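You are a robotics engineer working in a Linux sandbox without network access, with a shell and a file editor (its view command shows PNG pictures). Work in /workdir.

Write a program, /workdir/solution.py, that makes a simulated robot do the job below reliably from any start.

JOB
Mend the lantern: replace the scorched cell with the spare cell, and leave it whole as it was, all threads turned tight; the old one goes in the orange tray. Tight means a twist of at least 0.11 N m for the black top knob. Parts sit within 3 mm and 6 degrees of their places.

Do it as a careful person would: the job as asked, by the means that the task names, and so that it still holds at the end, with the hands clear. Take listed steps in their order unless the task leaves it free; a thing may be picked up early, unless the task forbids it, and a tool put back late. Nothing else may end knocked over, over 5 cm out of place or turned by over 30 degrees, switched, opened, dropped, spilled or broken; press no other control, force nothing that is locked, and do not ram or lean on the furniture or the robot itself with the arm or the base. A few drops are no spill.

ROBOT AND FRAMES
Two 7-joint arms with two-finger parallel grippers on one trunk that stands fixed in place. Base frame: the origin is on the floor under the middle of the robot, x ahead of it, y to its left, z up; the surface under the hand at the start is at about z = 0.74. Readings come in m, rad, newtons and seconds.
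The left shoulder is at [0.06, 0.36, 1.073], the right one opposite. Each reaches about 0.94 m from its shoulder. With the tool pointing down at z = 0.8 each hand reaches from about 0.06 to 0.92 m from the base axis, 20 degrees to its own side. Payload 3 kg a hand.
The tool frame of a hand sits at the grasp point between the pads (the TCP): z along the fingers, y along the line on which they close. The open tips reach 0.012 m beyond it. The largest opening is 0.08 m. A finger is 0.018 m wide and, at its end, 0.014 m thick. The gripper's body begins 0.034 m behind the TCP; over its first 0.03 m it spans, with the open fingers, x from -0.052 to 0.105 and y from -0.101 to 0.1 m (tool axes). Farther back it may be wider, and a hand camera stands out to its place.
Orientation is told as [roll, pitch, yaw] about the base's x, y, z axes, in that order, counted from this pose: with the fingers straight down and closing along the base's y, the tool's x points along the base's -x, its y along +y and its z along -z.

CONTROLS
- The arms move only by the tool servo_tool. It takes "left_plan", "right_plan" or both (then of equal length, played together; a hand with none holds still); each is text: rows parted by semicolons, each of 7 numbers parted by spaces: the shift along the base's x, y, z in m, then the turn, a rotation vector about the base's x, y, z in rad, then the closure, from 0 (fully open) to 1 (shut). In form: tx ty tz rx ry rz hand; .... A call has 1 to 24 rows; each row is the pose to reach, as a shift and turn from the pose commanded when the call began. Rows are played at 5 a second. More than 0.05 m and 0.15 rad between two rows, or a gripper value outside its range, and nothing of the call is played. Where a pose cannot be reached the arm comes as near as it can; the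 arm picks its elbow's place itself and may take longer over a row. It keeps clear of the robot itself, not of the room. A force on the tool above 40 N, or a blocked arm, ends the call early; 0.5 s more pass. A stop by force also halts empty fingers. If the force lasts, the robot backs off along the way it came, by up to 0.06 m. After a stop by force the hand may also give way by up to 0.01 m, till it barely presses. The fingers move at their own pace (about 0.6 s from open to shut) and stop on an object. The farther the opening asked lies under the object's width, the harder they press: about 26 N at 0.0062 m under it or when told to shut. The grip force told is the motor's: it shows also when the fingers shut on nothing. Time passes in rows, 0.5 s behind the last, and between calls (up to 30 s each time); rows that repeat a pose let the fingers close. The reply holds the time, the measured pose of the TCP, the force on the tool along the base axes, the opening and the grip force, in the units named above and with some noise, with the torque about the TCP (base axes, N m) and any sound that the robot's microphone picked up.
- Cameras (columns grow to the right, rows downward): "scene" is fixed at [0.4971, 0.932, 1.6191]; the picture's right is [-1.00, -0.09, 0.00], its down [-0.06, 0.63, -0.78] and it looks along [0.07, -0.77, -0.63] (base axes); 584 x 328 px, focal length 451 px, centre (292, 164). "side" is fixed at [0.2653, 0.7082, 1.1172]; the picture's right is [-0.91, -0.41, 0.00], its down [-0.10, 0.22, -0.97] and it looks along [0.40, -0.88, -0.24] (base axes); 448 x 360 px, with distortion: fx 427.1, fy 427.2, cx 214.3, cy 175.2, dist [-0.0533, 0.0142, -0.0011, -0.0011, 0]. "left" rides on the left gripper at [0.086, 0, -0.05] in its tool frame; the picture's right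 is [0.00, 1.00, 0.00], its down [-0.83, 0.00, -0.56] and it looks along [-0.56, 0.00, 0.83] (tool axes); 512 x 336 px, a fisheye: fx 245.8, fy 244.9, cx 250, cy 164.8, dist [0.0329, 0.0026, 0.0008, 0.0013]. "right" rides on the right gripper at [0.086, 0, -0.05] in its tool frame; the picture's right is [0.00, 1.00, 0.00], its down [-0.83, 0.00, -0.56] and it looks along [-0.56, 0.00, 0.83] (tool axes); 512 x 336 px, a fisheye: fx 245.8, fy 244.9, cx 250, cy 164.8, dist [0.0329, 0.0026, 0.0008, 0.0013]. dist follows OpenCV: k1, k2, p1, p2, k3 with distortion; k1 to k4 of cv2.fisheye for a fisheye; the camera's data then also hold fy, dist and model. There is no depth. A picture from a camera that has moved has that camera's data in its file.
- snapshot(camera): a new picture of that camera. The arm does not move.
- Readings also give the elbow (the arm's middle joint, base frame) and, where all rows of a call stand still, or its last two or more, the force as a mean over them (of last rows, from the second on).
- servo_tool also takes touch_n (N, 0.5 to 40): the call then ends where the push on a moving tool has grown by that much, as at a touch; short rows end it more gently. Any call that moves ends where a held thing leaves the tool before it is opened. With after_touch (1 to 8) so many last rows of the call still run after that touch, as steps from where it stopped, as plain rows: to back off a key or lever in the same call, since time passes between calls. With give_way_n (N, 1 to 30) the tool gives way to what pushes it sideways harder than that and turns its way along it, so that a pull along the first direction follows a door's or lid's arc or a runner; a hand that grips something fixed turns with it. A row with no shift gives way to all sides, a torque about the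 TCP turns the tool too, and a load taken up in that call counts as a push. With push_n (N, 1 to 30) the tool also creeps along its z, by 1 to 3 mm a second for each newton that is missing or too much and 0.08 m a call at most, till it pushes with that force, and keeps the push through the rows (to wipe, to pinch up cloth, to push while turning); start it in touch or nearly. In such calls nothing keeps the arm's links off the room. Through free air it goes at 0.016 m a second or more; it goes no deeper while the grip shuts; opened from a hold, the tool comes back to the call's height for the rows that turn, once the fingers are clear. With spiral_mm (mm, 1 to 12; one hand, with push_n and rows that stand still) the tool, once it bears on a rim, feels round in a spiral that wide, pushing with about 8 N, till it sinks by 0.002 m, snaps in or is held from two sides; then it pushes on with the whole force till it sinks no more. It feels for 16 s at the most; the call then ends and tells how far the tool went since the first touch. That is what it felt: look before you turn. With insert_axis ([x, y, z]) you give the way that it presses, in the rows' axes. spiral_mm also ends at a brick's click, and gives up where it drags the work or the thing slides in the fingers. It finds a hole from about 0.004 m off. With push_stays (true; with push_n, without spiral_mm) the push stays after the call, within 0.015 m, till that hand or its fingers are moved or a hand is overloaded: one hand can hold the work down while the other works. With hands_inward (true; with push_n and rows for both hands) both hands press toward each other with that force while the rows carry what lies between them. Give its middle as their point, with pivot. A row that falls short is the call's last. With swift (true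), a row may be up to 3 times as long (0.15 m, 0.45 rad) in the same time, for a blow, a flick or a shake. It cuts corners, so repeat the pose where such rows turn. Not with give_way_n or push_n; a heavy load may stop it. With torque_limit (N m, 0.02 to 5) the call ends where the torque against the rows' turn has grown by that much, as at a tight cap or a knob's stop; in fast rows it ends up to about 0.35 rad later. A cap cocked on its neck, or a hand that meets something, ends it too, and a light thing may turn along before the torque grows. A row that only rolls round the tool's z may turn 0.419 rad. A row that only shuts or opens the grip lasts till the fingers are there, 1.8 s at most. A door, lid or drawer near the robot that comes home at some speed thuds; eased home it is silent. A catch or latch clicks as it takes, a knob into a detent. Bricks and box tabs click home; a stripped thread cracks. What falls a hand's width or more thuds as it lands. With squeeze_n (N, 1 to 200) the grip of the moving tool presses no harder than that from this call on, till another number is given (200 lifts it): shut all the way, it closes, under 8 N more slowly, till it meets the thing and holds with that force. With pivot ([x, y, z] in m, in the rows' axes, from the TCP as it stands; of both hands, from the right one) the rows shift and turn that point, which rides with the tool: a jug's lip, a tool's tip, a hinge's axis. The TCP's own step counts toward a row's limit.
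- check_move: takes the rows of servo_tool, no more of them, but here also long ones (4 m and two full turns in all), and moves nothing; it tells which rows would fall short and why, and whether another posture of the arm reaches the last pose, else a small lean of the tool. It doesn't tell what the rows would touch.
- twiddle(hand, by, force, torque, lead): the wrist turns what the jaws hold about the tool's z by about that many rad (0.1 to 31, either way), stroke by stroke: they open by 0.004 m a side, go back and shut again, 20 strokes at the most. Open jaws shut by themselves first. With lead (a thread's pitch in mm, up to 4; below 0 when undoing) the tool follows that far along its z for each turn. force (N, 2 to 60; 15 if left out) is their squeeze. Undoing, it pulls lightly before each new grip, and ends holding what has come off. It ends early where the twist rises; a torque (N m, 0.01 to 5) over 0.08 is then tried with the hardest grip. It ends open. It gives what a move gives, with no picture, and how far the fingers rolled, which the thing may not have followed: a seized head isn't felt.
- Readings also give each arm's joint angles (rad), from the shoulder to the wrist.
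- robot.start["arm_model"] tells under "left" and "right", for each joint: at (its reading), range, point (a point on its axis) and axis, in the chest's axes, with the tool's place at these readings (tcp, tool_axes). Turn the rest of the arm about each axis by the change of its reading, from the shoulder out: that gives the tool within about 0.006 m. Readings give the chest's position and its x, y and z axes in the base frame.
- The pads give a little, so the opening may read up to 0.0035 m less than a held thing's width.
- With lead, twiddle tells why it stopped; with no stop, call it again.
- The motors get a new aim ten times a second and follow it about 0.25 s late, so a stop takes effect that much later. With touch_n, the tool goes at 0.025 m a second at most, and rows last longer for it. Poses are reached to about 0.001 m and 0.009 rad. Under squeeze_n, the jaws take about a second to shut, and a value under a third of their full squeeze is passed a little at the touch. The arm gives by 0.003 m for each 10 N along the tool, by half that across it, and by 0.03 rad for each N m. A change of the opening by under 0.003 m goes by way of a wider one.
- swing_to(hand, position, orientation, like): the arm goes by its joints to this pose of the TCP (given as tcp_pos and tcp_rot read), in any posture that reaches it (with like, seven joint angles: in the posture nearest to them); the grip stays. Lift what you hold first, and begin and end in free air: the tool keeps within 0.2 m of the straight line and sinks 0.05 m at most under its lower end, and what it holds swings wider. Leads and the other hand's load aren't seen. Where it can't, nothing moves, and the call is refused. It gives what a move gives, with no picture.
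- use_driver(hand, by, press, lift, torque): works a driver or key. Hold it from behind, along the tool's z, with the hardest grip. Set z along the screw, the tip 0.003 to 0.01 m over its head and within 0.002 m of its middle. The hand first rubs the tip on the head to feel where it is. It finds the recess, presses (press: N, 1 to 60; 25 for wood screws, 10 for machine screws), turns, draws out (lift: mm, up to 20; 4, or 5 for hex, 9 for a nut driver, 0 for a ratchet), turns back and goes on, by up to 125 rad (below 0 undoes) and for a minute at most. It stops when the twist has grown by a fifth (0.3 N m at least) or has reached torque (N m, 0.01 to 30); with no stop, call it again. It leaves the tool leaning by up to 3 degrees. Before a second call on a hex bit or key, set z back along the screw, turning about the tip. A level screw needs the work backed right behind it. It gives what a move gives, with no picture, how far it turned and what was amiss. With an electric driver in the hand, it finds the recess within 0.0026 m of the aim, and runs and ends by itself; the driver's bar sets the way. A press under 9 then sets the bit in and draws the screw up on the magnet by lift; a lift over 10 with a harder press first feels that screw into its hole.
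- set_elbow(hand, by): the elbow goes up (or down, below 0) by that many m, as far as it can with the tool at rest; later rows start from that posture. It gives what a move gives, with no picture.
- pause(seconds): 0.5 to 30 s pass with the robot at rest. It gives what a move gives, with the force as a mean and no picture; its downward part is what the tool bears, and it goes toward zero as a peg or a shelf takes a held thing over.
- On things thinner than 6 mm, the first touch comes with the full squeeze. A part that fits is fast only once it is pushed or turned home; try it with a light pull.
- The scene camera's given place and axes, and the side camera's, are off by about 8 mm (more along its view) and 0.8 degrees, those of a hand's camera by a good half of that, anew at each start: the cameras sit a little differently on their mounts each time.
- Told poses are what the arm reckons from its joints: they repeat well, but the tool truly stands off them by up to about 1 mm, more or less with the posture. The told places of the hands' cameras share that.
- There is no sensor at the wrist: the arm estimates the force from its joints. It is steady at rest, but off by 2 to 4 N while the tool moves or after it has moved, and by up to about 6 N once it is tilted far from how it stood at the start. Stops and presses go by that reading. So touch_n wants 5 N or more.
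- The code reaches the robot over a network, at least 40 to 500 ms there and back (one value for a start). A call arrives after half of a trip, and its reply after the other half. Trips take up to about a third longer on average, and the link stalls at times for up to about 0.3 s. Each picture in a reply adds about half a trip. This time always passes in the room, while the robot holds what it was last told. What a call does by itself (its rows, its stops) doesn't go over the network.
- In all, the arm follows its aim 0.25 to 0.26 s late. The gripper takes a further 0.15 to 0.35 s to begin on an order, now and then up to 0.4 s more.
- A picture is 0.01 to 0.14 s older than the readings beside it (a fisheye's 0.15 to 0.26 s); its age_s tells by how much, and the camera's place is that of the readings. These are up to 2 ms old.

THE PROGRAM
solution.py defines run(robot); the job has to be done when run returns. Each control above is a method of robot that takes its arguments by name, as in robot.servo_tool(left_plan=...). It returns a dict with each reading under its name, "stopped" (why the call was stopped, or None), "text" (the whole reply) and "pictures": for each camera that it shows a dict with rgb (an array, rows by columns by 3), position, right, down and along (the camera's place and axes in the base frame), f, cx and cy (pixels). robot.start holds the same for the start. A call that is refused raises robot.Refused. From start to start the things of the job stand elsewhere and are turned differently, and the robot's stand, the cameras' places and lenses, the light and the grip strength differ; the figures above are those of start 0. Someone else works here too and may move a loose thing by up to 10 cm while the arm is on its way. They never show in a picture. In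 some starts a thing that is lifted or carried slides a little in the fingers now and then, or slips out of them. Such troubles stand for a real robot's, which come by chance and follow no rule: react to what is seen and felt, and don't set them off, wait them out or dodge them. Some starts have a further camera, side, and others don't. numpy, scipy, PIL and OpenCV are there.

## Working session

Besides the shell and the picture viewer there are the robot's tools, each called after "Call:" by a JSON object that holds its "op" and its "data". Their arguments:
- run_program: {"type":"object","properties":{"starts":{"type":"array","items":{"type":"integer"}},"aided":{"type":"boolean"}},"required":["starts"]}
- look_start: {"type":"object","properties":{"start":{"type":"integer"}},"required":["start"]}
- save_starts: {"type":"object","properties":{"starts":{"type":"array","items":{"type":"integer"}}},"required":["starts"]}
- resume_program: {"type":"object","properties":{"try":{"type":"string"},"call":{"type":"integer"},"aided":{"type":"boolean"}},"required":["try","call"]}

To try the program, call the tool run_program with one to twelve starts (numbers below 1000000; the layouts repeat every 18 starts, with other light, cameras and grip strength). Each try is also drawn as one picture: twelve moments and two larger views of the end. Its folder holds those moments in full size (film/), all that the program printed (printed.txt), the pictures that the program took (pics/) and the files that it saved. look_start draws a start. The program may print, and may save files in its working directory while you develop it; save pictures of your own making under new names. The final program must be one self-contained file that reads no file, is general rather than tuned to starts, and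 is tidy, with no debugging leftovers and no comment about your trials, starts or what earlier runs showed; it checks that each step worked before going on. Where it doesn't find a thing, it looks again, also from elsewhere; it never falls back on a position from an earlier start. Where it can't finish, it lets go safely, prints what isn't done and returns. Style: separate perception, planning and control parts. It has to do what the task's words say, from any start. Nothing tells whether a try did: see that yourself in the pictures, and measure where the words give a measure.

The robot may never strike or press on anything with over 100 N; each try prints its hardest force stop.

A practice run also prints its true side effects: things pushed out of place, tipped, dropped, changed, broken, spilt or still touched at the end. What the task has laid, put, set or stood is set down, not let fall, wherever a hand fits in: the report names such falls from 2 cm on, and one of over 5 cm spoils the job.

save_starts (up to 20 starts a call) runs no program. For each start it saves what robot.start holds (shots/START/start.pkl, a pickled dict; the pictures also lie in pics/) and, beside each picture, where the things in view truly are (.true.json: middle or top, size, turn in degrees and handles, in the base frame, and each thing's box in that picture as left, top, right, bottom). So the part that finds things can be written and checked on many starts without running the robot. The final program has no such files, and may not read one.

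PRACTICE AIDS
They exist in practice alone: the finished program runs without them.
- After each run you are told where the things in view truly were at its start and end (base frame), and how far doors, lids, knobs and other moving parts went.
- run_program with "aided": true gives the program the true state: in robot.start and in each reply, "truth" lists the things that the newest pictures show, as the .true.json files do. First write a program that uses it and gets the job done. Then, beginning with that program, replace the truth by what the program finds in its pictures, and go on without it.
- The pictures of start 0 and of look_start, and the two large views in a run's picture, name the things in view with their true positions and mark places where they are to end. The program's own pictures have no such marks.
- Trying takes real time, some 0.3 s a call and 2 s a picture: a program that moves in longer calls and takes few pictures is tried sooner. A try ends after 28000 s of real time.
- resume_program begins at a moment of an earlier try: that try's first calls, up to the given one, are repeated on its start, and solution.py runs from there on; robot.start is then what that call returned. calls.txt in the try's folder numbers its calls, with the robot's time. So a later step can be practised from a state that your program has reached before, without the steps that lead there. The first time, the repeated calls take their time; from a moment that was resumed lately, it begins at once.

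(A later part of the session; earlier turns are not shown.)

```bash
cd /workdir; cat src/d_planning.py
```

```text
# ======================================================================================
# Planning
# ======================================================================================

SHOULDERS = {'right': np.array([0.06, -0.36, 1.073]), 'left': np.array([0.06, 0.36, 1.073])}
HOMES = {'right': Stance(np.array([0.42, -0.44, 1.1]), 0.0), 'left': Stance(np.array([0.42, 0.44, 1.1]), 0.0)}
UPPER_ARM, FOREARM, FOREARM_KINK = 0.327, 0.393, 0.21
REACH = 0.712  # of the wrist joint, from the shoulder
ROLL_RANGE = 2.7  # either way from the middle of the last joint's range
LEANS = math.radians(-50), math.radians(40)  # beyond these the gripper's body meets the table
CRUISE = TABLE + 0.165  # above all the things
CARRY = TABLE + 0.04  # a part is carried this low, where nothing is in its way
PARKING_SPOTS = np.array([(x, y, TABLE) for y in np.arange(-0.56, 0.3, 0.02) for x in np.arange(0.48, 0.8, 0.02)])
MARGIN = 0.015
GAP = 0.008  # under a held part, before it is lowered by feel
DRAW = 0.04  # how far a cell is drawn from the rod, over its sleeve
STROKE = 3.9
TIGHTENING_STROKE = 1.35


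def other_side(side):
    return 'left' if side == 'right' else 'right'


def azimuth(side, point):
    return bearing(point - SHOULDERS[side])


def middle_yaw(side, point):
    """The yaw at which a hand over the point has its last joint in the middle of its range."""
    return azimuth(side, point) + (math.pi / 4 if side == 'right' else -math.pi / 4)


def easy_yaw(side, point, lean):
    """A yaw at which a hand over the point leans that far with ease; the wrist bends most freely sideways."""
    return azimuth(side, point) + (abs(lean) > 0.3) * (np.sign(SHOULDERS[side][1]) + math.pi * (lean < 0))


def unwound(side, stance):
    middle = middle_yaw(side, stance.position)
    return stance._replace(yaw=middle + wrap(stance.yaw - middle))


def wrist(side, stance):
    along = stance.pose[:3, 2]
    behind = stance.position - 0.207 * along
    inward = SHOULDERS[side] - behind
    return behind + 0.088 * unit(inward - along * (inward @ along))


def slack(side, stance):
    """How much farther the arm could reach."""
    return REACH - np.linalg.norm(wrist(side, stance) - SHOULDERS[side])


def strain(side, stance):
    """How far the fingers point above the line of the forearm; the wrist bends only a little that way."""
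    span = wrist(side, stance) - SHOULDERS[side]
    length = np.linalg.norm(span)
    spread = math.acos(min(1, (length ** 2 + FOREARM ** 2 - UPPER_ARM ** 2) / (2 * length * FOREARM)))
    slope = math.asin(span[2] / length) - spread - FOREARM_KINK
    return stance.pose[:3, 2] @ (math.cos(slope) * UP - math.sin(slope) * heading(bearing(span)))


def within_reach(side, stance):
    while slack(side, stance) < 0.01:
        stance = stance.shifted(-0.005 * heading(azimuth(side, stance.position)))
    return stance


def at_ease(side, stance):
    """A stance in reach that leans so little that the wrist keeps clear of being straight, where it may flip over."""
    stance = within_reach(side, stance)
    while strain(side, stance) > -0.15 and abs(stance.lean) > 0.05:
        stance = stance._replace(lean=0.8 * stance.lean)
    return stance


def looking_at(side, point, turn, lean, distance):
    """A stance whose camera faces the point; the turn counts from the arm's own direction."""
    stance = Stance(point, azimuth(side, point) + turn, lean)
    return unwound(side, within_reach(side, stance.shifted(-stance.pose[:3, :3] @ (CAMERA + distance * GAZE))))


def upright_lean(part, hand=None):
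    """The lean at which the hand that holds a part, or would hold it from that pose, has it upright."""
    local = part.local if hand is None else inverse(hand) @ part.pose
    return math.atan2(-local[0, 2], -local[2, 2])


def can_stand(part, hand=None):
    """Tells whether that hand can turn the part near enough to upright."""
    lean = upright_lean(part, hand)
    return abs(lean - np.clip(lean, *LEANS)) < part.righting_tilt


def nearest(stances, stance):
    return min(stances, key=lambda other: np.linalg.norm(other.pose - stance.pose))


class Hull:
    """The room that a hand takes up, with its forearm and with what it holds."""

    def __init__(self, side, width, load=None):
        self.side = side
        self.pieces = [(np.eye(4), gripper_solids(width) + wrist_solids())]
        if load:
            self.pieces.append((load.local, load.solids))
        self.skin = np.vstack([carry(local, solid.skin(0.01 if isinstance(solid, Cylinder) else 1))
                               for local, solids in self.pieces for solid in solids])

    def gaps(self, stance, points):
        """The distance of each point from it."""
        joint = wrist(self.side, stance)
        forearm = SHOULDERS[self.side] - joint
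        share = np.clip((points - joint) @ forearm / (forearm @ forearm), 0, 1)
        gaps = [np.linalg.norm(points - joint - share[..., None] * forearm, axis=-1) - 0.07]
        for local, solids in self.pieces:
            inside = carry(inverse(stance.pose @ local), points)
            gaps += [solid.distance(inside) for solid in solids]
        return np.min(gaps, axis=0)

    def clearance(self, stance, points):
        close = np.linalg.norm(points - stance.position, axis=1) < 0.35
        return self.gaps(stance, points[close]).min(initial=1.0)

    def lowered_to(self, stance, floor):
        """The stance at the height where the hull's lowest point is on a floor."""
        return stance.shifted((floor - carry(stance.pose, self.skin)[:, 2].min()) * UP)


class Planner:
    """Chooses stances and routes from what is known of the scene; its lists have the best stance first."""

    def __init__(self, scene):
        self.scene = scene

    def obstacles(self, ignored=()):
        roots = [thing for thing in self.scene.loose if thing not in ignored]
        points = [carry(thing.pose, thing.skin) for thing in self.scene.things if any(map(thing.rides_on, roots))]
        return np.vstack(points + [self.scene.map.points if self.scene.map else np.zeros((0, 3))])

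    def ranked(self, hull, options, ignored=()):
        """Of (stance, drawback) pairs, the stances that are in reach and touch nothing."""
        points, scored = self.obstacles(ignored), []
        for stance, drawback in options:
            stance = unwound(hull.side, stance)
            if slack(hull.side, stance) > 0 and abs(stance.yaw - middle_yaw(hull.side, stance.position)) < ROLL_RANGE:
                clearance = hull.clearance(stance, points)
                drawback += 0.2 * max(0, strain(hull.side, stance)) ** 2
                if clearance > 0.002:
                    scored.append((drawback - min(clearance, 0.03), stance))
        return [stance for _, stance in sorted(scored, key=lambda option: option[0])]

    def route(self, hull, start, goal, floor):
        """Stances from over the start to over the goal that keep above a floor and clear of all things."""
        points = self.obstacles()
        first = start.at_height(goal.position[2]) if floor < CRUISE else start
        path = [start] + [at_ease(hull.side, step) for step in [first] + first.steps_to(goal, 0.03)] + [goal]
        heights = []
        for stance in path:
            height = max(stance.position[2], hull.lowered_to(stance, floor).position[2])
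            while hull.clearance(stance.at_height(height), points) < MARGIN and height < 1.1:
                height += 0.005
            heights.append(height)
        return [stance.at_height(height) for stance, height in zip(path, ndimage.maximum_filter1d(heights, 3))]

    # ---- where to look from

    @staticmethod
    def surveys(side):
        outward = np.sign(SHOULDERS[side][1])
        return [Stance(np.array([0.56, outward * y, 1.1]), 0.0, -0.25) for y in (0.35, 0.0)]

    def lookouts(self, side, point):
        """Stances that show the table round a point from several sides, and then all of it."""
        point = np.array([*point[:2], TABLE + 0.03])
        return [looking_at(side, point, turn, lean, 0.27)
                for turn, lean in ((0, -0.15), (1.3, 0), (-1.3, 0), (math.pi, -0.3))] + self.surveys(side)

    def calibration_views(self, side):
        top = self.scene.foot.position + ROD_TOP * UP
        slanted = [looking_at(side, top - 0.06 * UP, turn, lean, 0.2)
                   for turn, lean in ((-1.4, 0), (-0.2, -0.35), (0.9, 0.2), (1.8, -0.1))]
        return slanted + [within_reach(side, Stance(top, middle_yaw(side, top) + turn)) for turn in (2, 0, -2)]

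    # ---- which arm

    def lantern_side(self):
        highest = Stance(self.scene.foot.position + (ROD_TOP + MARGIN + self.scene.hood.grip_height) * UP, 0)
        return 'right' if slack('right', highest) > 0 else 'left'

    def tray_side(self):
        return 'right' if slack('right', self.tray_stance('right')) > 0.005 else 'left'

    def tray_stance(self, side):
        """About how a hand stands when it lays a cell in the tray."""
        outward = azimuth(side, self.scene.tray.position)
        return Stance(self.scene.tray.position + 0.03 * UP - 0.018 * heading(outward), outward + math.pi, -CELL_LEAN)

    # ---- taking

    def opening(self, part):
        cramped = part.lean and self.scene.seated(part) or not part.upright
        width = part.width_at(part.grip_point if part.upright else part.middle)
        return min(0.08, width + (0.014 if cramped else 0.024))

    @staticmethod
    def standing_grasp(part, base, yaw, axis=UP):
        return Stance(base + part.grip_height * axis - (0.003 if part.lean else 0) * heading(yaw), yaw, part.lean)

    @staticmethod
    def righting_grasp(part, spot, yaw):
        """About how a hand takes a part that lies with its top toward that yaw, so as to stand it up."""
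        return Stance(spot + (part.grip_height - part.height / 2) * heading(yaw) + 0.02 * UP, yaw, LEANS[0])

    def slot_yaw(self, slot):
        """A hand comes at a cell's slot from outside, facing the rod."""
        return self.scene.foot.yaw + bearing(slot) + math.pi

    def grasps(self, side, part, ignored=()):
        hull = Hull(side, self.opening(part))
        turns = np.radians(np.arange(-180, 180, 15))
        natural = azimuth(side, part.position)
        if part.lean and self.scene.seated(part):
            options = [(self.standing_grasp(part, part.position, self.slot_yaw(part.seat)), 0)]
        elif part.upright:  # without its own lean it has to be set down and taken again
            options = [(self.standing_grasp(part, part.position, natural + turn, part.axis)._replace(lean=lean),
                        0.005 * abs(turn) + 0.028 * (lean != part.lean)) for turn in turns for lean in (0, CELL_LEAN)]
        elif part.upside_down:
            options = [(Stance(part.position - 0.004 * UP, natural + turn, CELL_LEAN), 0.005 * abs(turn))
                       for turn in turns]
        else:  # the more the hand leans over its top end, the nearer to upright it can turn it
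            options = [(Stance(part.grip_point - back * part.axis, bearing(part.axis) + flip, lean),
                        0.02 * lean * math.cos(flip) + back)
                       for back in np.arange(0, part.grip_height - 0.01, 0.04) for flip in (0, math.pi)
                       for lean in np.radians((-50, -25, 0, 20, 35)) if back == 0 or lean * math.cos(flip) >= 0]
        own = carry(part.pose, part.skin)
        if part is not self.scene.old:
            options = [(stance, drawback + 0.03 * (not can_stand(part, stance.pose))) for stance, drawback in options]
        options = [(stance.at_height(max(stance.position[2], hull.lowered_to(stance, TABLE + 0.002).position[2])),
                    drawback + 0.05 * abs(stance.pose[:3, 1] @ part.axis)) for stance, drawback in options]
        return self.ranked(hull, [option for option in options if hull.clearance(option[0], own) > 0.001],
                           (part.parent or part, *ignored))

    def taker(self, part, side, ignored=()):
        """The arm that can take a part, that one if possible; None if neither can."""
        return next((each for each in (side, other_side(side)) if self.grasps(each, part, ignored)), None)

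    def blocker(self, part):
        """The nearest part that can be taken away, if other parts keep the hands from this one; else None."""
        others = [other for other in self.scene.strewn if other is not part and self.taker(other, 'right')]
        if not self.taker(part, 'right', self.scene.strewn):
            return None
        return min(others, key=lambda other: other.distance(part.middle), default=None)

    # ---- setting down

    @staticmethod
    def setting(hull, part, spot, yaw, lean):
        """The stance that brings a held part down on a surface, with its middle over a spot."""
        stance = Stance(spot, yaw, lean)
        middle = carry(stance.pose @ part.local, part.height / 2 * UP)
        return hull.lowered_to(stance.shifted(spot - middle), spot[2])

    def reserved(self):
        """The hulls and stances for which later steps need room."""
        scene, foot = self.scene, self.scene.foot
        side = self.lantern_side()
        needs = [(side, Stance(foot.position + 0.1 * UP, azimuth(side, foot.position)))]
        for part in scene.strewn:
            needs += [(side, grasp) for grasp in (self.grasps(side, part) or self.grasps(side, part, scene.strewn))[:1]]
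        if scene.old.parent is not scene.tray:
            needs.append((self.tray_side(), self.tray_stance(self.tray_side())))
        if not scene.seated(scene.spare):
            for slot in SLOTS if scene.spare.seat is None else [scene.spare.seat]:
                grasp = self.standing_grasp(scene.spare, carry(foot.pose, slot), self.slot_yaw(slot))
                drawn = grasp.shifted(scene.spare.entry * UP - DRAW * heading(grasp.yaw))
                needs += [(each, stance) for each in {side, self.tray_side()} for stance in (grasp, drawn)
                          if slack(each, grasp) > 0]
        return [(Hull(each, 0.07), stance) for each, stance in needs]

    def parkings(self, side, part, taker):
        """Stances that set a held part down out of the way, where the taker can reach it."""
        stands, way = can_stand(part), np.sign(upright_lean(part))
        lean = np.clip(upright_lean(part) - (0 if stands else way * part.fallen_tilt), *LEANS)
        radius = max(np.abs(part.skin[:, 0]).max(), 0 if stands else part.height / 2)
        spots = PARKING_SPOTS[self.scene.map.room_at(PARKING_SPOTS) > radius + 0.03]
        columns = spots[:, None] + Cylinder(HIDDEN, radius, 0, part.height).skin(0.025)
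        gaps = np.min([hull.gaps(stance, columns).min(axis=1) for hull, stance in self.reserved()], axis=0)
        hull, takers_hull = Hull(side, 2 * radius + 0.024, part), Hull(taker, 2 * radius + 0.024)
        points, options = self.obstacles(), []
        for spot, gap in zip(spots, gaps):
            if stands:
                grasp = self.standing_grasp(part, spot, easy_yaw(taker, spot, part.lean))
                yaw = easy_yaw(side, spot, lean)
            else:  # it is laid so that the taker can stand it up
                grasp = self.righting_grasp(part, spot, easy_yaw(taker, spot, LEANS[0]))
                yaw = grasp.yaw + math.pi * (way < 0)
            if 0.05 < slack(taker, grasp) < 0.33:
                gap = min(gap, takers_hull.clearance(grasp, points))
                detour = abs(np.linalg.norm(spot - self.scene.foot.position) - 0.17)
                options.append((self.setting(hull, part, spot, yaw, lean), 0.05 * detour + max(0, 0.03 - gap)))
        return self.ranked(hull, options)

    def layings(self, side, cell):
        """Stances that lay a held cell in the tray."""
        tray, hull, options = self.scene.tray, Hull(side, 0.03, cell), []
        outward = azimuth(side, tray.position)
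        for lean, turn, inward in itertools.product(np.radians(np.arange(-40, 36, 5)),
                                                    np.radians(np.arange(0, 360, 20)), (0, 0.012)):
            steepness = abs(abs(upright_lean(cell) - lean) - math.pi / 2)
            if steepness < 0.55:
                spot = tray.position + TRAY_FLOOR * UP - inward * heading(outward)
                options.append((self.setting(hull, cell, spot, outward + turn, lean), 0.02 * steepness + 0.2 * inward))
        return self.ranked(hull, options)

    def seatings(self, side, part):
        """Stances that hold a part in its seat, if possible turned the way it was."""
        foot, lean = self.scene.foot, upright_lean(part)
        if part.lean:
            yaws = [self.slot_yaw(part.seat)]
        elif part is self.scene.knob:
            yaws = [middle_yaw(side, foot.position) + 0.5]
        else:
            own_yaw = bearing((Stance(foot.position, 0, lean).pose @ part.local)[:3, 0])
            yaws = [foot.yaw - own_yaw, azimuth(side, foot.position)]
        options = []
        for rank, yaw in enumerate(yaws):
            stance = Stance(carry(foot.pose, part.seat), yaw, lean)
            options.append((stance.shifted(-stance.pose[:3, :3] @ part.local[:3, 3]), 0.02 * rank))
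        return self.ranked(Hull(side, 0.03), options, [foot])

    def way_out(self, side, part, stance):
        """Stances by which a part leaves its seat; a cell is then drawn away from the rod, if there is room."""
        free = stance.shifted((part.entry + GAP) * UP)
        drawn = free.shifted(-DRAW * heading(stance.yaw))
        roomy = Hull(side, 0.03).clearance(drawn, self.obstacles([self.scene.foot])) > GAP
        return [free, drawn] if part.lean and roomy else [free]

    def entrances(self, side, part):
        return [self.way_out(side, part, seating)[-1] for seating in self.seatings(side, part)]

    # ---- turning the knob

    def stroke_start(self, side, way):
        return middle_yaw(side, self.scene.foot.position) - way * STROKE / 2

    def tightening_start(self, side):
        """A yaw from which the camera has the lantern's handle in view for a whole stroke."""
        foot = self.scene.foot
        starts = middle_yaw(side, foot.position) + np.array([-1.0, 0.7, 2.4])
        return min(starts, key=lambda start: abs(wrap(start - TIGHTENING_STROKE / 2 - foot.yaw)))
```

```bash
cd /workdir; cat src/e_control.py
```

```text
# ======================================================================================
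# Control
# ======================================================================================

ROWS = 23  # in one call, before the repeated last one
HOVER = 0.05
TOUCH = 6  # N
LOOSE = 2.3  # turned this far from tight, the knob runs freely
LIGHT_PRESS, FIRM_PRESS = 0.003, 0.0055  # the arm gives 0.0003 m for each newton
PULL = 0.005
ATTEMPTS = 8
ELBOW_ROOM = 0.46  # sideways from the robot's middle
HOPS = 0.0012 * np.array([(0, 0, 0), (1, 0, 0), (-1, 0, 0), (0, 1, 0), (0, -1, 0)])


class Mishap(Exception):
    """A step has gone wrong; it may be tried again."""


class Arm:
    """One arm, with its readings, its camera and what it holds."""

    def __init__(self, robot, side):
        self.robot, self.side = robot, side
        self.hand = Thing('hand', [])
        self.load = None
        self.mount = None  # of the camera, once it is calibrated
        self.closure = 0.0
        self.read(robot.start)

    def read(self, reply):
        position = np.array(reply[self.side + '_tcp_pos'], float)
        axes = Rotation.from_euler('xyz', reply[self.side + '_tcp_rot']).as_matrix() @ FINGERS_DOWN
        self.hand.put(frame(position, axes))
        self.stance = unwound(self.side, Stance(position, bearing(axes[:, 1]) - math.pi / 2, math.asin(-axes[2, 0])))
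        self.width = reply[self.side + '_width']
        self.twist = reply[self.side + '_ft_torque'][2]
        self.elbow = reply[self.side + '_elbow']

    @property
    def hull(self):
        return Hull(self.side, self.width, self.load)

    def look(self):
        picture = self.robot.snapshot(camera=self.side)['pictures'][self.side]
        gripper = Thing('gripper', gripper_solids(self.width))
        gripper.put(self.hand.pose)
        return View(picture, gripper, np.zeros(6) if self.mount is None else self.mount)

    def send(self, tool, rows, **limits):
        plan = '; '.join(' '.join(f'{value:.5f}' for value in (*row, self.closure)) for row in rows)
        try:
            return tool(**{self.side + '_plan': plan}, **limits)
        except self.robot.Refused as refusal:
            raise Mishap(f'a move was refused: {refusal}') from refusal

    def play(self, rows, **limits):
        """Plays rows of a shift and a turn, and tells whether one of the limits ended them."""
        reply = self.send(self.robot.servo_tool, rows, **limits)
        self.read(reply)
        stopped = reply['stopped'] or ''
        if self.load and (self.width < 0.008 or 'left the tool' in stopped):
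            lost, self.load = self.load, None
            lost.forget()
            raise Mishap(f'the {lost.name} has slipped out of the fingers')
        if stopped and not limits:
            raise Mishap(stopped)
        return bool(stopped)

    def rows_through(self, stances):
        rows, turn = [], np.zeros(3)
        for stance in stances:
            short = Rotation.from_matrix(stance.pose[:3, :3] @ self.hand.pose[:3, :3].T).as_rotvec()
            turn = min(short, short - math.tau * unit(short), key=lambda way: np.linalg.norm(way - turn))
            rows.append([*(stance.position - self.stance.position), *turn])
        return rows

    def steps_along(self, path, stride):
        return [step for start, goal in zip([self.stance] + path, path) for step in start.steps_to(goal, stride)]

    def reaches(self, path):
        steps = self.steps_along(path, 0.03)
        chosen = np.unique(np.linspace(0, len(steps) - 1, ROWS + 1).round().astype(int))
        reply = self.send(self.robot.check_move, self.rows_through([steps[i] for i in chosen]))
        return 'fall short' not in reply['text']

    def follow(self, path, stride=0.015):
        steps = self.steps_along(path, stride)
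        for first in range(0, len(steps), ROWS):
            leg = steps[first:first + ROWS]
            self.play(self.rows_through(leg + leg[-1:]))
            if np.linalg.norm(self.stance.position - leg[-1].position) > 0.008:
                raise Mishap(f'the {self.side} arm has fallen short')

    def tuck_elbow(self):
        """Raises the elbow if it has swung out toward the room, or has stayed aside without need."""
        outward = heading(azimuth(self.side, wrist(self.side, self.stance)))
        aside = abs(np.cross(outward, self.elbow - SHOULDERS[self.side])[2])
        if abs(self.elbow[1]) > ELBOW_ROOM or (aside > 0.1 and strain(self.side, self.stance) < 0):
            with suppress(self.robot.Refused):
                self.read(self.robot.set_elbow(hand=self.side, by=0.15))

    def fly(self, path):
        """Follows a path through free air, in legs that are too short for the elbow to swing far."""
        steps = self.steps_along(path, 0.03)
        for first in range(0, len(steps), ROWS // 2):
            self.tuck_elbow()
            self.follow(steps[first:first + ROWS // 2], 0.03)
        self.tuck_elbow()

    def settle(self, goal):
        """Goes to a stance close by, exactly; what counts is the underside of its load."""
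        point = self.load.local[:3, 3] if self.load else np.zeros(3)
        self.follow([goal])
        for _ in range(3):
            error = carry(goal.pose, point) - carry(self.hand.pose, point)
            if np.linalg.norm(error[:2]) < 0.0004 and abs(error[2]) < 0.001:
                break
            self.play([[*error, 0, 0, 0]])

    def rise(self, distance):
        self.follow([self.stance.shifted(distance * UP)])

    def lower(self, height):
        """Goes straight down to a height, and tells whether it touched something on the way."""
        depth = self.stance.position[2] - height
        legs = math.ceil(depth / (ROWS * 0.003))
        for _ in range(legs):
            shifts = np.linspace(0, depth / legs, math.ceil(depth / legs / 0.003) + 1)[1:]
            if self.play([[0, 0, -shift, 0, 0, 0] for shift in (*shifts, shifts[-1])], touch_n=TOUCH):
                return True
        return False

    def roll(self, angle, press=0.0, rise=0.0):
        """Turns about the upright tool, pressed down by so much meanwhile, and ends so much higher."""
        angles = np.linspace(0, angle, math.ceil(abs(angle) / 0.4) + 1)
        self.play([[0, 0, -press, 0, 0, each] for each in angles] + [[0, 0, rise, 0, 0, angle]])

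    def open(self, opening):
        self.closure = 1 - min(opening, 0.08) / 0.08
        self.play([np.zeros(6)])

    def grip(self, part):
        self.open(0)
        if not -0.005 < self.width - part.width_at(self.stance.position) < 0.003:
            raise Mishap(f'the fingers have missed the {part.name}')

    def take(self, part):
        """Notes that the part in the fingers now goes with the hand, square to them and midway between them."""
        local = inverse(self.hand.pose) @ part.pose
        local = nudge(np.r_[0, 0, 0, local[1, 2] * np.cross((0, 1, 0), local[:3, 2])]) @ local
        local[1, 3] = 0
        part.attach(self.hand, local)
        self.load = part

    def release(self):
        self.load = None
        if self.closure == 1:
            self.open(max(0.03, self.width + 0.012))


class Mender:
    """Does the job step by step, with one arm at work at a time."""

    def __init__(self, robot):
        self.arms = {side: Arm(robot, side) for side in SHOULDERS}
        self.arm = self.arms['left']
        self.scene = Scene()
        self.planner = Planner(self.scene)
        self.undone = 0.0  # how far the knob is turned from tight
        self.strayed = np.zeros(4)  # how far the work has shifted and turned the lantern

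    def steps(self):
        scene = self.scene
        return [('find the things', self.survey),
                ('take the knob off', partial(self.take_off, scene.knob)),
                ('take the hood off', partial(self.take_off, scene.hood)),
                ('take the lamp deck off', partial(self.take_off, scene.deck)),
                ('tell which cell is scorched', self.identify),
                ('lay the scorched cell in the tray', self.dispose),
                ('put the spare cell in', partial(self.put_in, scene.spare)),
                ('put the lamp deck back', partial(self.put_in, scene.deck)),
                ('put the hood back', partial(self.put_in, scene.hood)),
                ('screw the knob tight', self.screw_on),
                ('leave the lantern as it stood', self.straighten),
                ('check the work', self.inspect)]

    def attempt(self, step):
        """Tries a step until it works, each time with an empty hand; tells whether it did."""
        for _ in range(ATTEMPTS):
            try:
                self.empty_hand()
                step()
                return True
            except Mishap as mishap:
                print(f'Trouble: {mishap}.')
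        return False

    def empty_hand(self):
        if self.arm.load:
            self.park(self.arm.load, self.arm.side)
        self.arm.release()

    def retire(self):
        """Lets go of what is still held, and takes the hand away."""
        with suppress(Mishap):
            self.empty_hand()
        with suppress(Mishap):
            for _ in range(3):
                floor = self.arm.hull.lowered_to(self.arm.stance, TABLE).position[2]
                if self.arm.load and self.arm.stance.position[2] > floor + 0.002:
                    self.arm.lower(floor)
            self.arm.release()
            self.arm.rise(HOVER)
            self.travel(HOMES[self.arm.side])

    # ---- moving

    def route(self, goal, floor):
        return self.planner.route(self.arm.hull, self.arm.stance, goal, floor)

    def travel(self, goal, floor=CRUISE):
        """Brings the hand over a stance, as near to it as is safe."""
        self.arm.fly(self.route(goal, floor))

    def use(self, side):
        if side != self.arm.side:
            self.travel(HOMES[self.arm.side])
            self.arm = self.arms[side]

    def approach(self, goals, floor):
        """Brings the hand over the first goal that it can reach, with that goal in view, and returns it."""
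        for goal in goals[:30]:
            path = self.route(goal._replace(lean=min(goal.lean, 0.3)), floor)
            if self.arm.reaches(path + [path[-1]._replace(lean=goal.lean), goal]):
                self.arm.fly(path)
                return goal
        raise Mishap(f'the {self.arm.side} arm has no way there')

    def close_in(self, plan, thing, gap=None, opening=None):
        """Brings the hand over the best stance of a plan, and returns that stance.

        It looks at the thing on arrival and, if a gap is given, again from that close.
        """
        floor = CARRY if self.arm.load else CRUISE
        for _ in range(4):
            goal = self.approach(plan(), floor)
            if not self.check(thing):
                continue
            goal = nearest(plan() or [goal], goal)
            if opening:
                self.arm.open(opening)
            self.travel(goal, floor)
            if gap is None:
                return goal
            if not self.arm.lower(goal.position[2] + gap) and self.check(thing):
                return nearest(plan() or [goal], goal)
        raise Mishap('things are not where they were seen')

    # ---- looking

    def views_from(self, stances):
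        for stance in stances:
            path = self.route(stance, CRUISE)
            if self.arm.reaches(path):
                self.arm.fly(path)
                yield self.arm.look()

    def check(self, thing):
        """Measures all that is in view, and tells whether it is where it was; a missing thing is searched for."""
        before = {other: other.middle for other in self.scene.loose}
        view = self.arm.look()
        if self.arm.load:
            fit_held(view, self.scene.things, self.arm.load)
        self.scene.refresh(view)
        if thing and not self.scene.confirm(view, thing):
            self.search(thing)
            return False
        return all(np.linalg.norm(other.middle - was) < 0.012 for other, was in before.items())

    def search(self, thing):
        scene, views = self.scene, []
        near = thing.middle if thing.known else self.arm.stance.position
        for side in [self.arm.side] if self.arm.load else [self.arm.side, other_side(self.arm.side)]:
            self.use(side)
            for view in self.views_from(self.planner.lookouts(side, near)):
                scene.refresh(view)
                views.append(view)
                if scene.trace(views[-4:], thing) if thing in scene.parts else scene.spot(view, thing):
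                    return
        raise Mishap(f'the {thing.name} is not to be seen')

    def locate(self, thing):
        for each in (self.scene.foot, thing):
            if not each.known:
                self.search(each)

    def calibrate(self):
        """Finds the true mount of the working arm's camera, and returns the views that it took."""
        scene = self.scene
        views = list(self.views_from(self.planner.calibration_views(self.arm.side)))
        mount = calibrate(views, scene.things, scene.foot) if len(views) > 3 else None
        if mount is None or sum(likeness(view, scene.things, scene.foot) < SURE for view in views) > 1:
            self.search(scene.foot)
            raise Mishap('the views of the lantern do not agree')
        self.arm.mount = mount
        return views

    def survey(self):
        scene = self.scene
        self.use('right')
        views = list(self.views_from(self.planner.surveys('right')))
        if not any(scene.spot(view, scene.foot) for view in views):
            self.search(scene.foot)
        self.use('right')
        scene.map = TableMap(views, scene.things)
        close_views = self.calibrate()
        for view in views:
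            view.remount(self.arm.mount)
        views += close_views
        for thing in (scene.tray, scene.spare):
            if not any(scene.spot(view, thing) for view in views):
                self.search(thing)
        scene.map = TableMap(views, scene.things)

    def identify(self):
        scene = self.scene
        for view in self.views_from(self.planner.lookouts(self.arm.side, scene.foot.position)):
            if scene.spot(view, scene.foot) and scene.identify(view):
                return
        raise Mishap('no cell looks scorched')

    # ---- taking and setting down

    def reach_round(self, part):
        """Brings the open fingers round a part."""
        if self.arm.mount is None:
            self.calibrate()
        plan = partial(self.planner.grasps, self.arm.side, part)
        grasp = self.close_in(plan, part, HOVER, self.planner.opening(part))
        self.arm.settle(grasp.shifted(HOVER * UP))
        self.arm.lower(grasp.position[2])
        if self.arm.stance.position[2] > grasp.position[2] + 0.004:
            raise Mishap(f'the fingers have met something over the {part.name}')
        self.arm.settle(grasp)

    def pick(self, part):
        """Lifts a part, and tells whether it has the grip that puts it into the lantern."""
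        self.reach_round(part)
        stood, seated = part.upright, self.scene.seated(part)
        if seated and part is self.scene.knob:
            self.unscrew()
        else:
            self.arm.grip(part)
            self.arm.take(part)
        if seated:
            self.arm.follow(self.planner.way_out(self.arm.side, part, self.arm.stance))
        self.arm.follow(self.route(self.arm.stance, CARRY)[-1:])
        self.check(None)
        return stood and abs(upright_lean(part) - part.lean) < 0.08

    def fetch(self, part, side, proper):
        """Ends with the part in that hand and, if asked, in its proper grip; it may be set down on the way."""
        for _ in range(5):
            self.locate(part)
            taker = self.planner.taker(part, side)
            if taker is None:
                self.clear_way(part)
                continue
            self.use(taker)
            if (self.pick(part) or not proper) and taker == side:
                return
            self.park(part, side)
        raise Mishap(f'the {part.name} is hard to get hold of')

    def clear_way(self, part):
        blocker = self.planner.blocker(part)
        if blocker is None:
            self.search(part)
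            raise Mishap(f'no hand can get at the {part.name}')
        self.set_aside(blocker)

    def set_down(self, part, goal):
        """Lowers the held part from over a stance until it bears, lets go, and looks how it has come to rest."""
        self.arm.lower(goal.position[2] - GAP)
        if self.arm.stance.position[2] > goal.position[2] + 0.012:
            raise Mishap(f'something is in the way of the {part.name}')
        part.put(come_to_rest(part))
        self.arm.release()
        self.arm.rise(HOVER)
        self.check(part)

    def park(self, part, taker):
        self.set_down(part, self.close_in(partial(self.planner.parkings, self.arm.side, part, taker), None))

    def set_aside(self, part):
        side = self.planner.lantern_side()
        self.fetch(part, side, proper=False)
        self.park(part, side)

    def take_off(self, part):
        self.locate(part)
        if self.scene.seated(part):
            self.set_aside(part)
        if self.scene.seated(part):
            raise Mishap(f'the {part.name} is still on the lantern')

    def dispose(self):
        scene, cell = self.scene, self.scene.old
        self.locate(cell)
        if not scene.in_tray(cell):
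            self.fetch(cell, self.planner.tray_side(), proper=False)
            self.set_down(cell, self.close_in(partial(self.planner.layings, self.arm.side, cell), scene.tray))
        if not scene.in_tray(cell):
            raise Mishap('the scorched cell has missed the tray')
        cell.put(cell.pose, scene.tray)

    # ---- putting together

    def insert(self, part, rise=0.0):
        """Brings a part down to so much over its seat, feeling for the way where it meets a rim; it stays held."""
        foot, side = self.scene.foot, self.planner.lantern_side()
        self.fetch(part, side, proper=True)
        self.close_in(partial(self.planner.entrances, side, part), foot, 0)
        plan, height = partial(self.planner.seatings, side, part), part.entry + GAP
        for hop in HOPS:
            self.arm.settle(nearest(plan(), self.arm.stance).shifted(height * UP))
            if not self.check(foot):
                raise Mishap('things are not where they were seen')
            seating = nearest(plan(), self.arm.stance)
            self.arm.settle(seating.shifted(hop + height * UP))
            self.arm.lower(seating.position[2] - GAP)
            height = self.arm.stance.position[2] - seating.position[2]
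            if abs(height - rise) < 0.004:
                self.arm.load = None
                self.scene.seat(part, rise)
                return
            height += 0.005
        raise Mishap(f'the {part.name} does not go home')

    def put_in(self, part):
        self.locate(part)
        if not self.scene.seated(part):
            self.insert(part)
            self.arm.release()
            self.arm.rise(HOVER)
            self.check(part)
        if not self.scene.seated(part):
            raise Mishap(f'the {part.name} has not stayed in its seat')

    # ---- turning the knob

    def note_turn(self, angle):
        self.undone += angle
        self.scene.seat(self.scene.knob, THREAD_LEAD * np.clip(self.undone, 0, THREAD_ANGLE))

    def watch_lantern(self):
        """Measures the lantern under the hand, and returns how far it has turned."""
        foot = self.scene.foot
        position, yaw = foot.position, foot.yaw
        if not self.scene.confirm(self.arm.look(), foot):
            foot.forget()
            raise Mishap('the lantern is not where it was seen')
        turn = wrap(foot.yaw - yaw)
        self.strayed += [*(foot.position - position), turn]
        self.note_turn(-turn)
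        return turn

    def grip_knob(self, yaw):
        """Takes a new grip of the knob at a yaw, centred by a view before and after the hand has rolled there."""
        arm, knob = self.arm, self.scene.knob
        if np.linalg.norm(arm.stance.position - knob.grip_point) > 0.006:
            self.reach_round(knob)
        arm.release()
        self.watch_lantern()
        first = knob.grip_point
        arm.roll(yaw - arm.stance.yaw)
        self.watch_lantern()
        arm.settle(Stance((first + knob.grip_point) / 2, yaw))
        try:
            arm.grip(knob)
        except Mishap:
            knob.forget()
            raise

    def stroke(self, angle, press):
        self.arm.roll(angle, press, THREAD_LEAD * angle)
        self.note_turn(angle)

    def comes_off(self):
        """Tries the knob with a short pull; if the lantern does not come along, the knob stays in the hand."""
        arm, knob = self.arm, self.scene.knob
        arm.take(knob)
        arm.rise(PULL)
        if not self.scene.hangs(arm.look(), PULL):
            return True
        arm.load = None
        self.note_turn(0)
        arm.rise(-PULL)
        return False

    def unscrew(self):
        for _ in range(20):
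            self.grip_knob(self.planner.stroke_start(self.arm.side, 1))
            if self.undone < LOOSE:
                self.stroke(LOOSE / 2, FIRM_PRESS)
            else:
                self.stroke(STROKE, LIGHT_PRESS)
            if self.undone > THREAD_ANGLE + 1 and self.comes_off():
                return
        raise Mishap('the knob does not come off')

    def screw_on(self):
        knob = self.scene.knob
        self.locate(knob)
        if not self.scene.seated(knob):
            self.insert(knob, THREAD_LEAD * THREAD_ANGLE)
            self.undone = THREAD_ANGLE
            self.stroke(-3.0, 0)
        for _ in range(12):
            if self.undone > LOOSE + 0.5:
                self.grip_knob(self.planner.stroke_start(self.arm.side, -1))
                self.stroke(-min(STROKE, self.undone - LOOSE), LIGHT_PRESS)
        if not self.tighten():
            self.arm.release()
            self.set_aside(knob)
            raise Mishap('the knob has not found its thread')
        self.arm.release()

    def tighten(self):
        """Turns the knob in small steps, pressing the lantern on the table, and tells whether it became tight."""
        gauge = TwistGauge()
        for _ in range(8):
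            self.grip_knob(self.planner.tightening_start(self.arm.side))
            self.arm.rise(-FIRM_PRESS)
            try:
                for _ in range(round(TIGHTENING_STROKE / NOTCH)):
                    self.stroke(-NOTCH, 0)
                    gauge.add(self.arm.twist, -self.watch_lantern())
                    if gauge.tight:
                        print(f'The knob is tight: it took about {gauge.twist():.2f} N m.')
                        return True
            finally:
                self.arm.rise(FIRM_PRESS)
        return False

    def straighten(self):
        """Brings the lantern back, lifted by its knob, if the work has shifted or turned it."""
        arm, foot = self.arm, self.scene.foot
        self.locate(self.scene.knob)
        for _ in range(4):
            shift, turn = -self.strayed[:3] * (1, 1, 0), np.clip(-self.strayed[3], -1, 1)
            if np.linalg.norm(shift) < 0.01 and abs(turn) < math.radians(6):
                return
            self.grip_knob(self.planner.tightening_start(arm.side) - TIGHTENING_STROKE / 2)
            arm.rise(PULL)
            arm.follow([Stance(arm.stance.position + shift, arm.stance.yaw + turn)])
            arm.rise(-PULL)
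            foot.put(frame(foot.position + shift, turned(foot.yaw + turn)))
            self.strayed += [*shift, turn]
            arm.release()
            self.watch_lantern()
        raise Mishap('the lantern does not go back to its place')

    def inspect(self):
        scene = self.scene
        self.search(scene.hood)
        self.search(scene.knob)
        if not (scene.seated(scene.hood) and scene.seated(scene.knob)):
            raise Mishap('the lantern is not whole')
        self.use(self.planner.tray_side())
        self.search(scene.old)
        self.dispose()


def run(robot):
    mender = Mender(robot)
    steps = mender.steps()
    while steps and mender.attempt(steps[0][1]):
        steps.pop(0)
    mender.retire()
    print('Not done: ' + '; '.join(name for name, _ in steps) + '.' if steps else 'The lantern is mended.')
```

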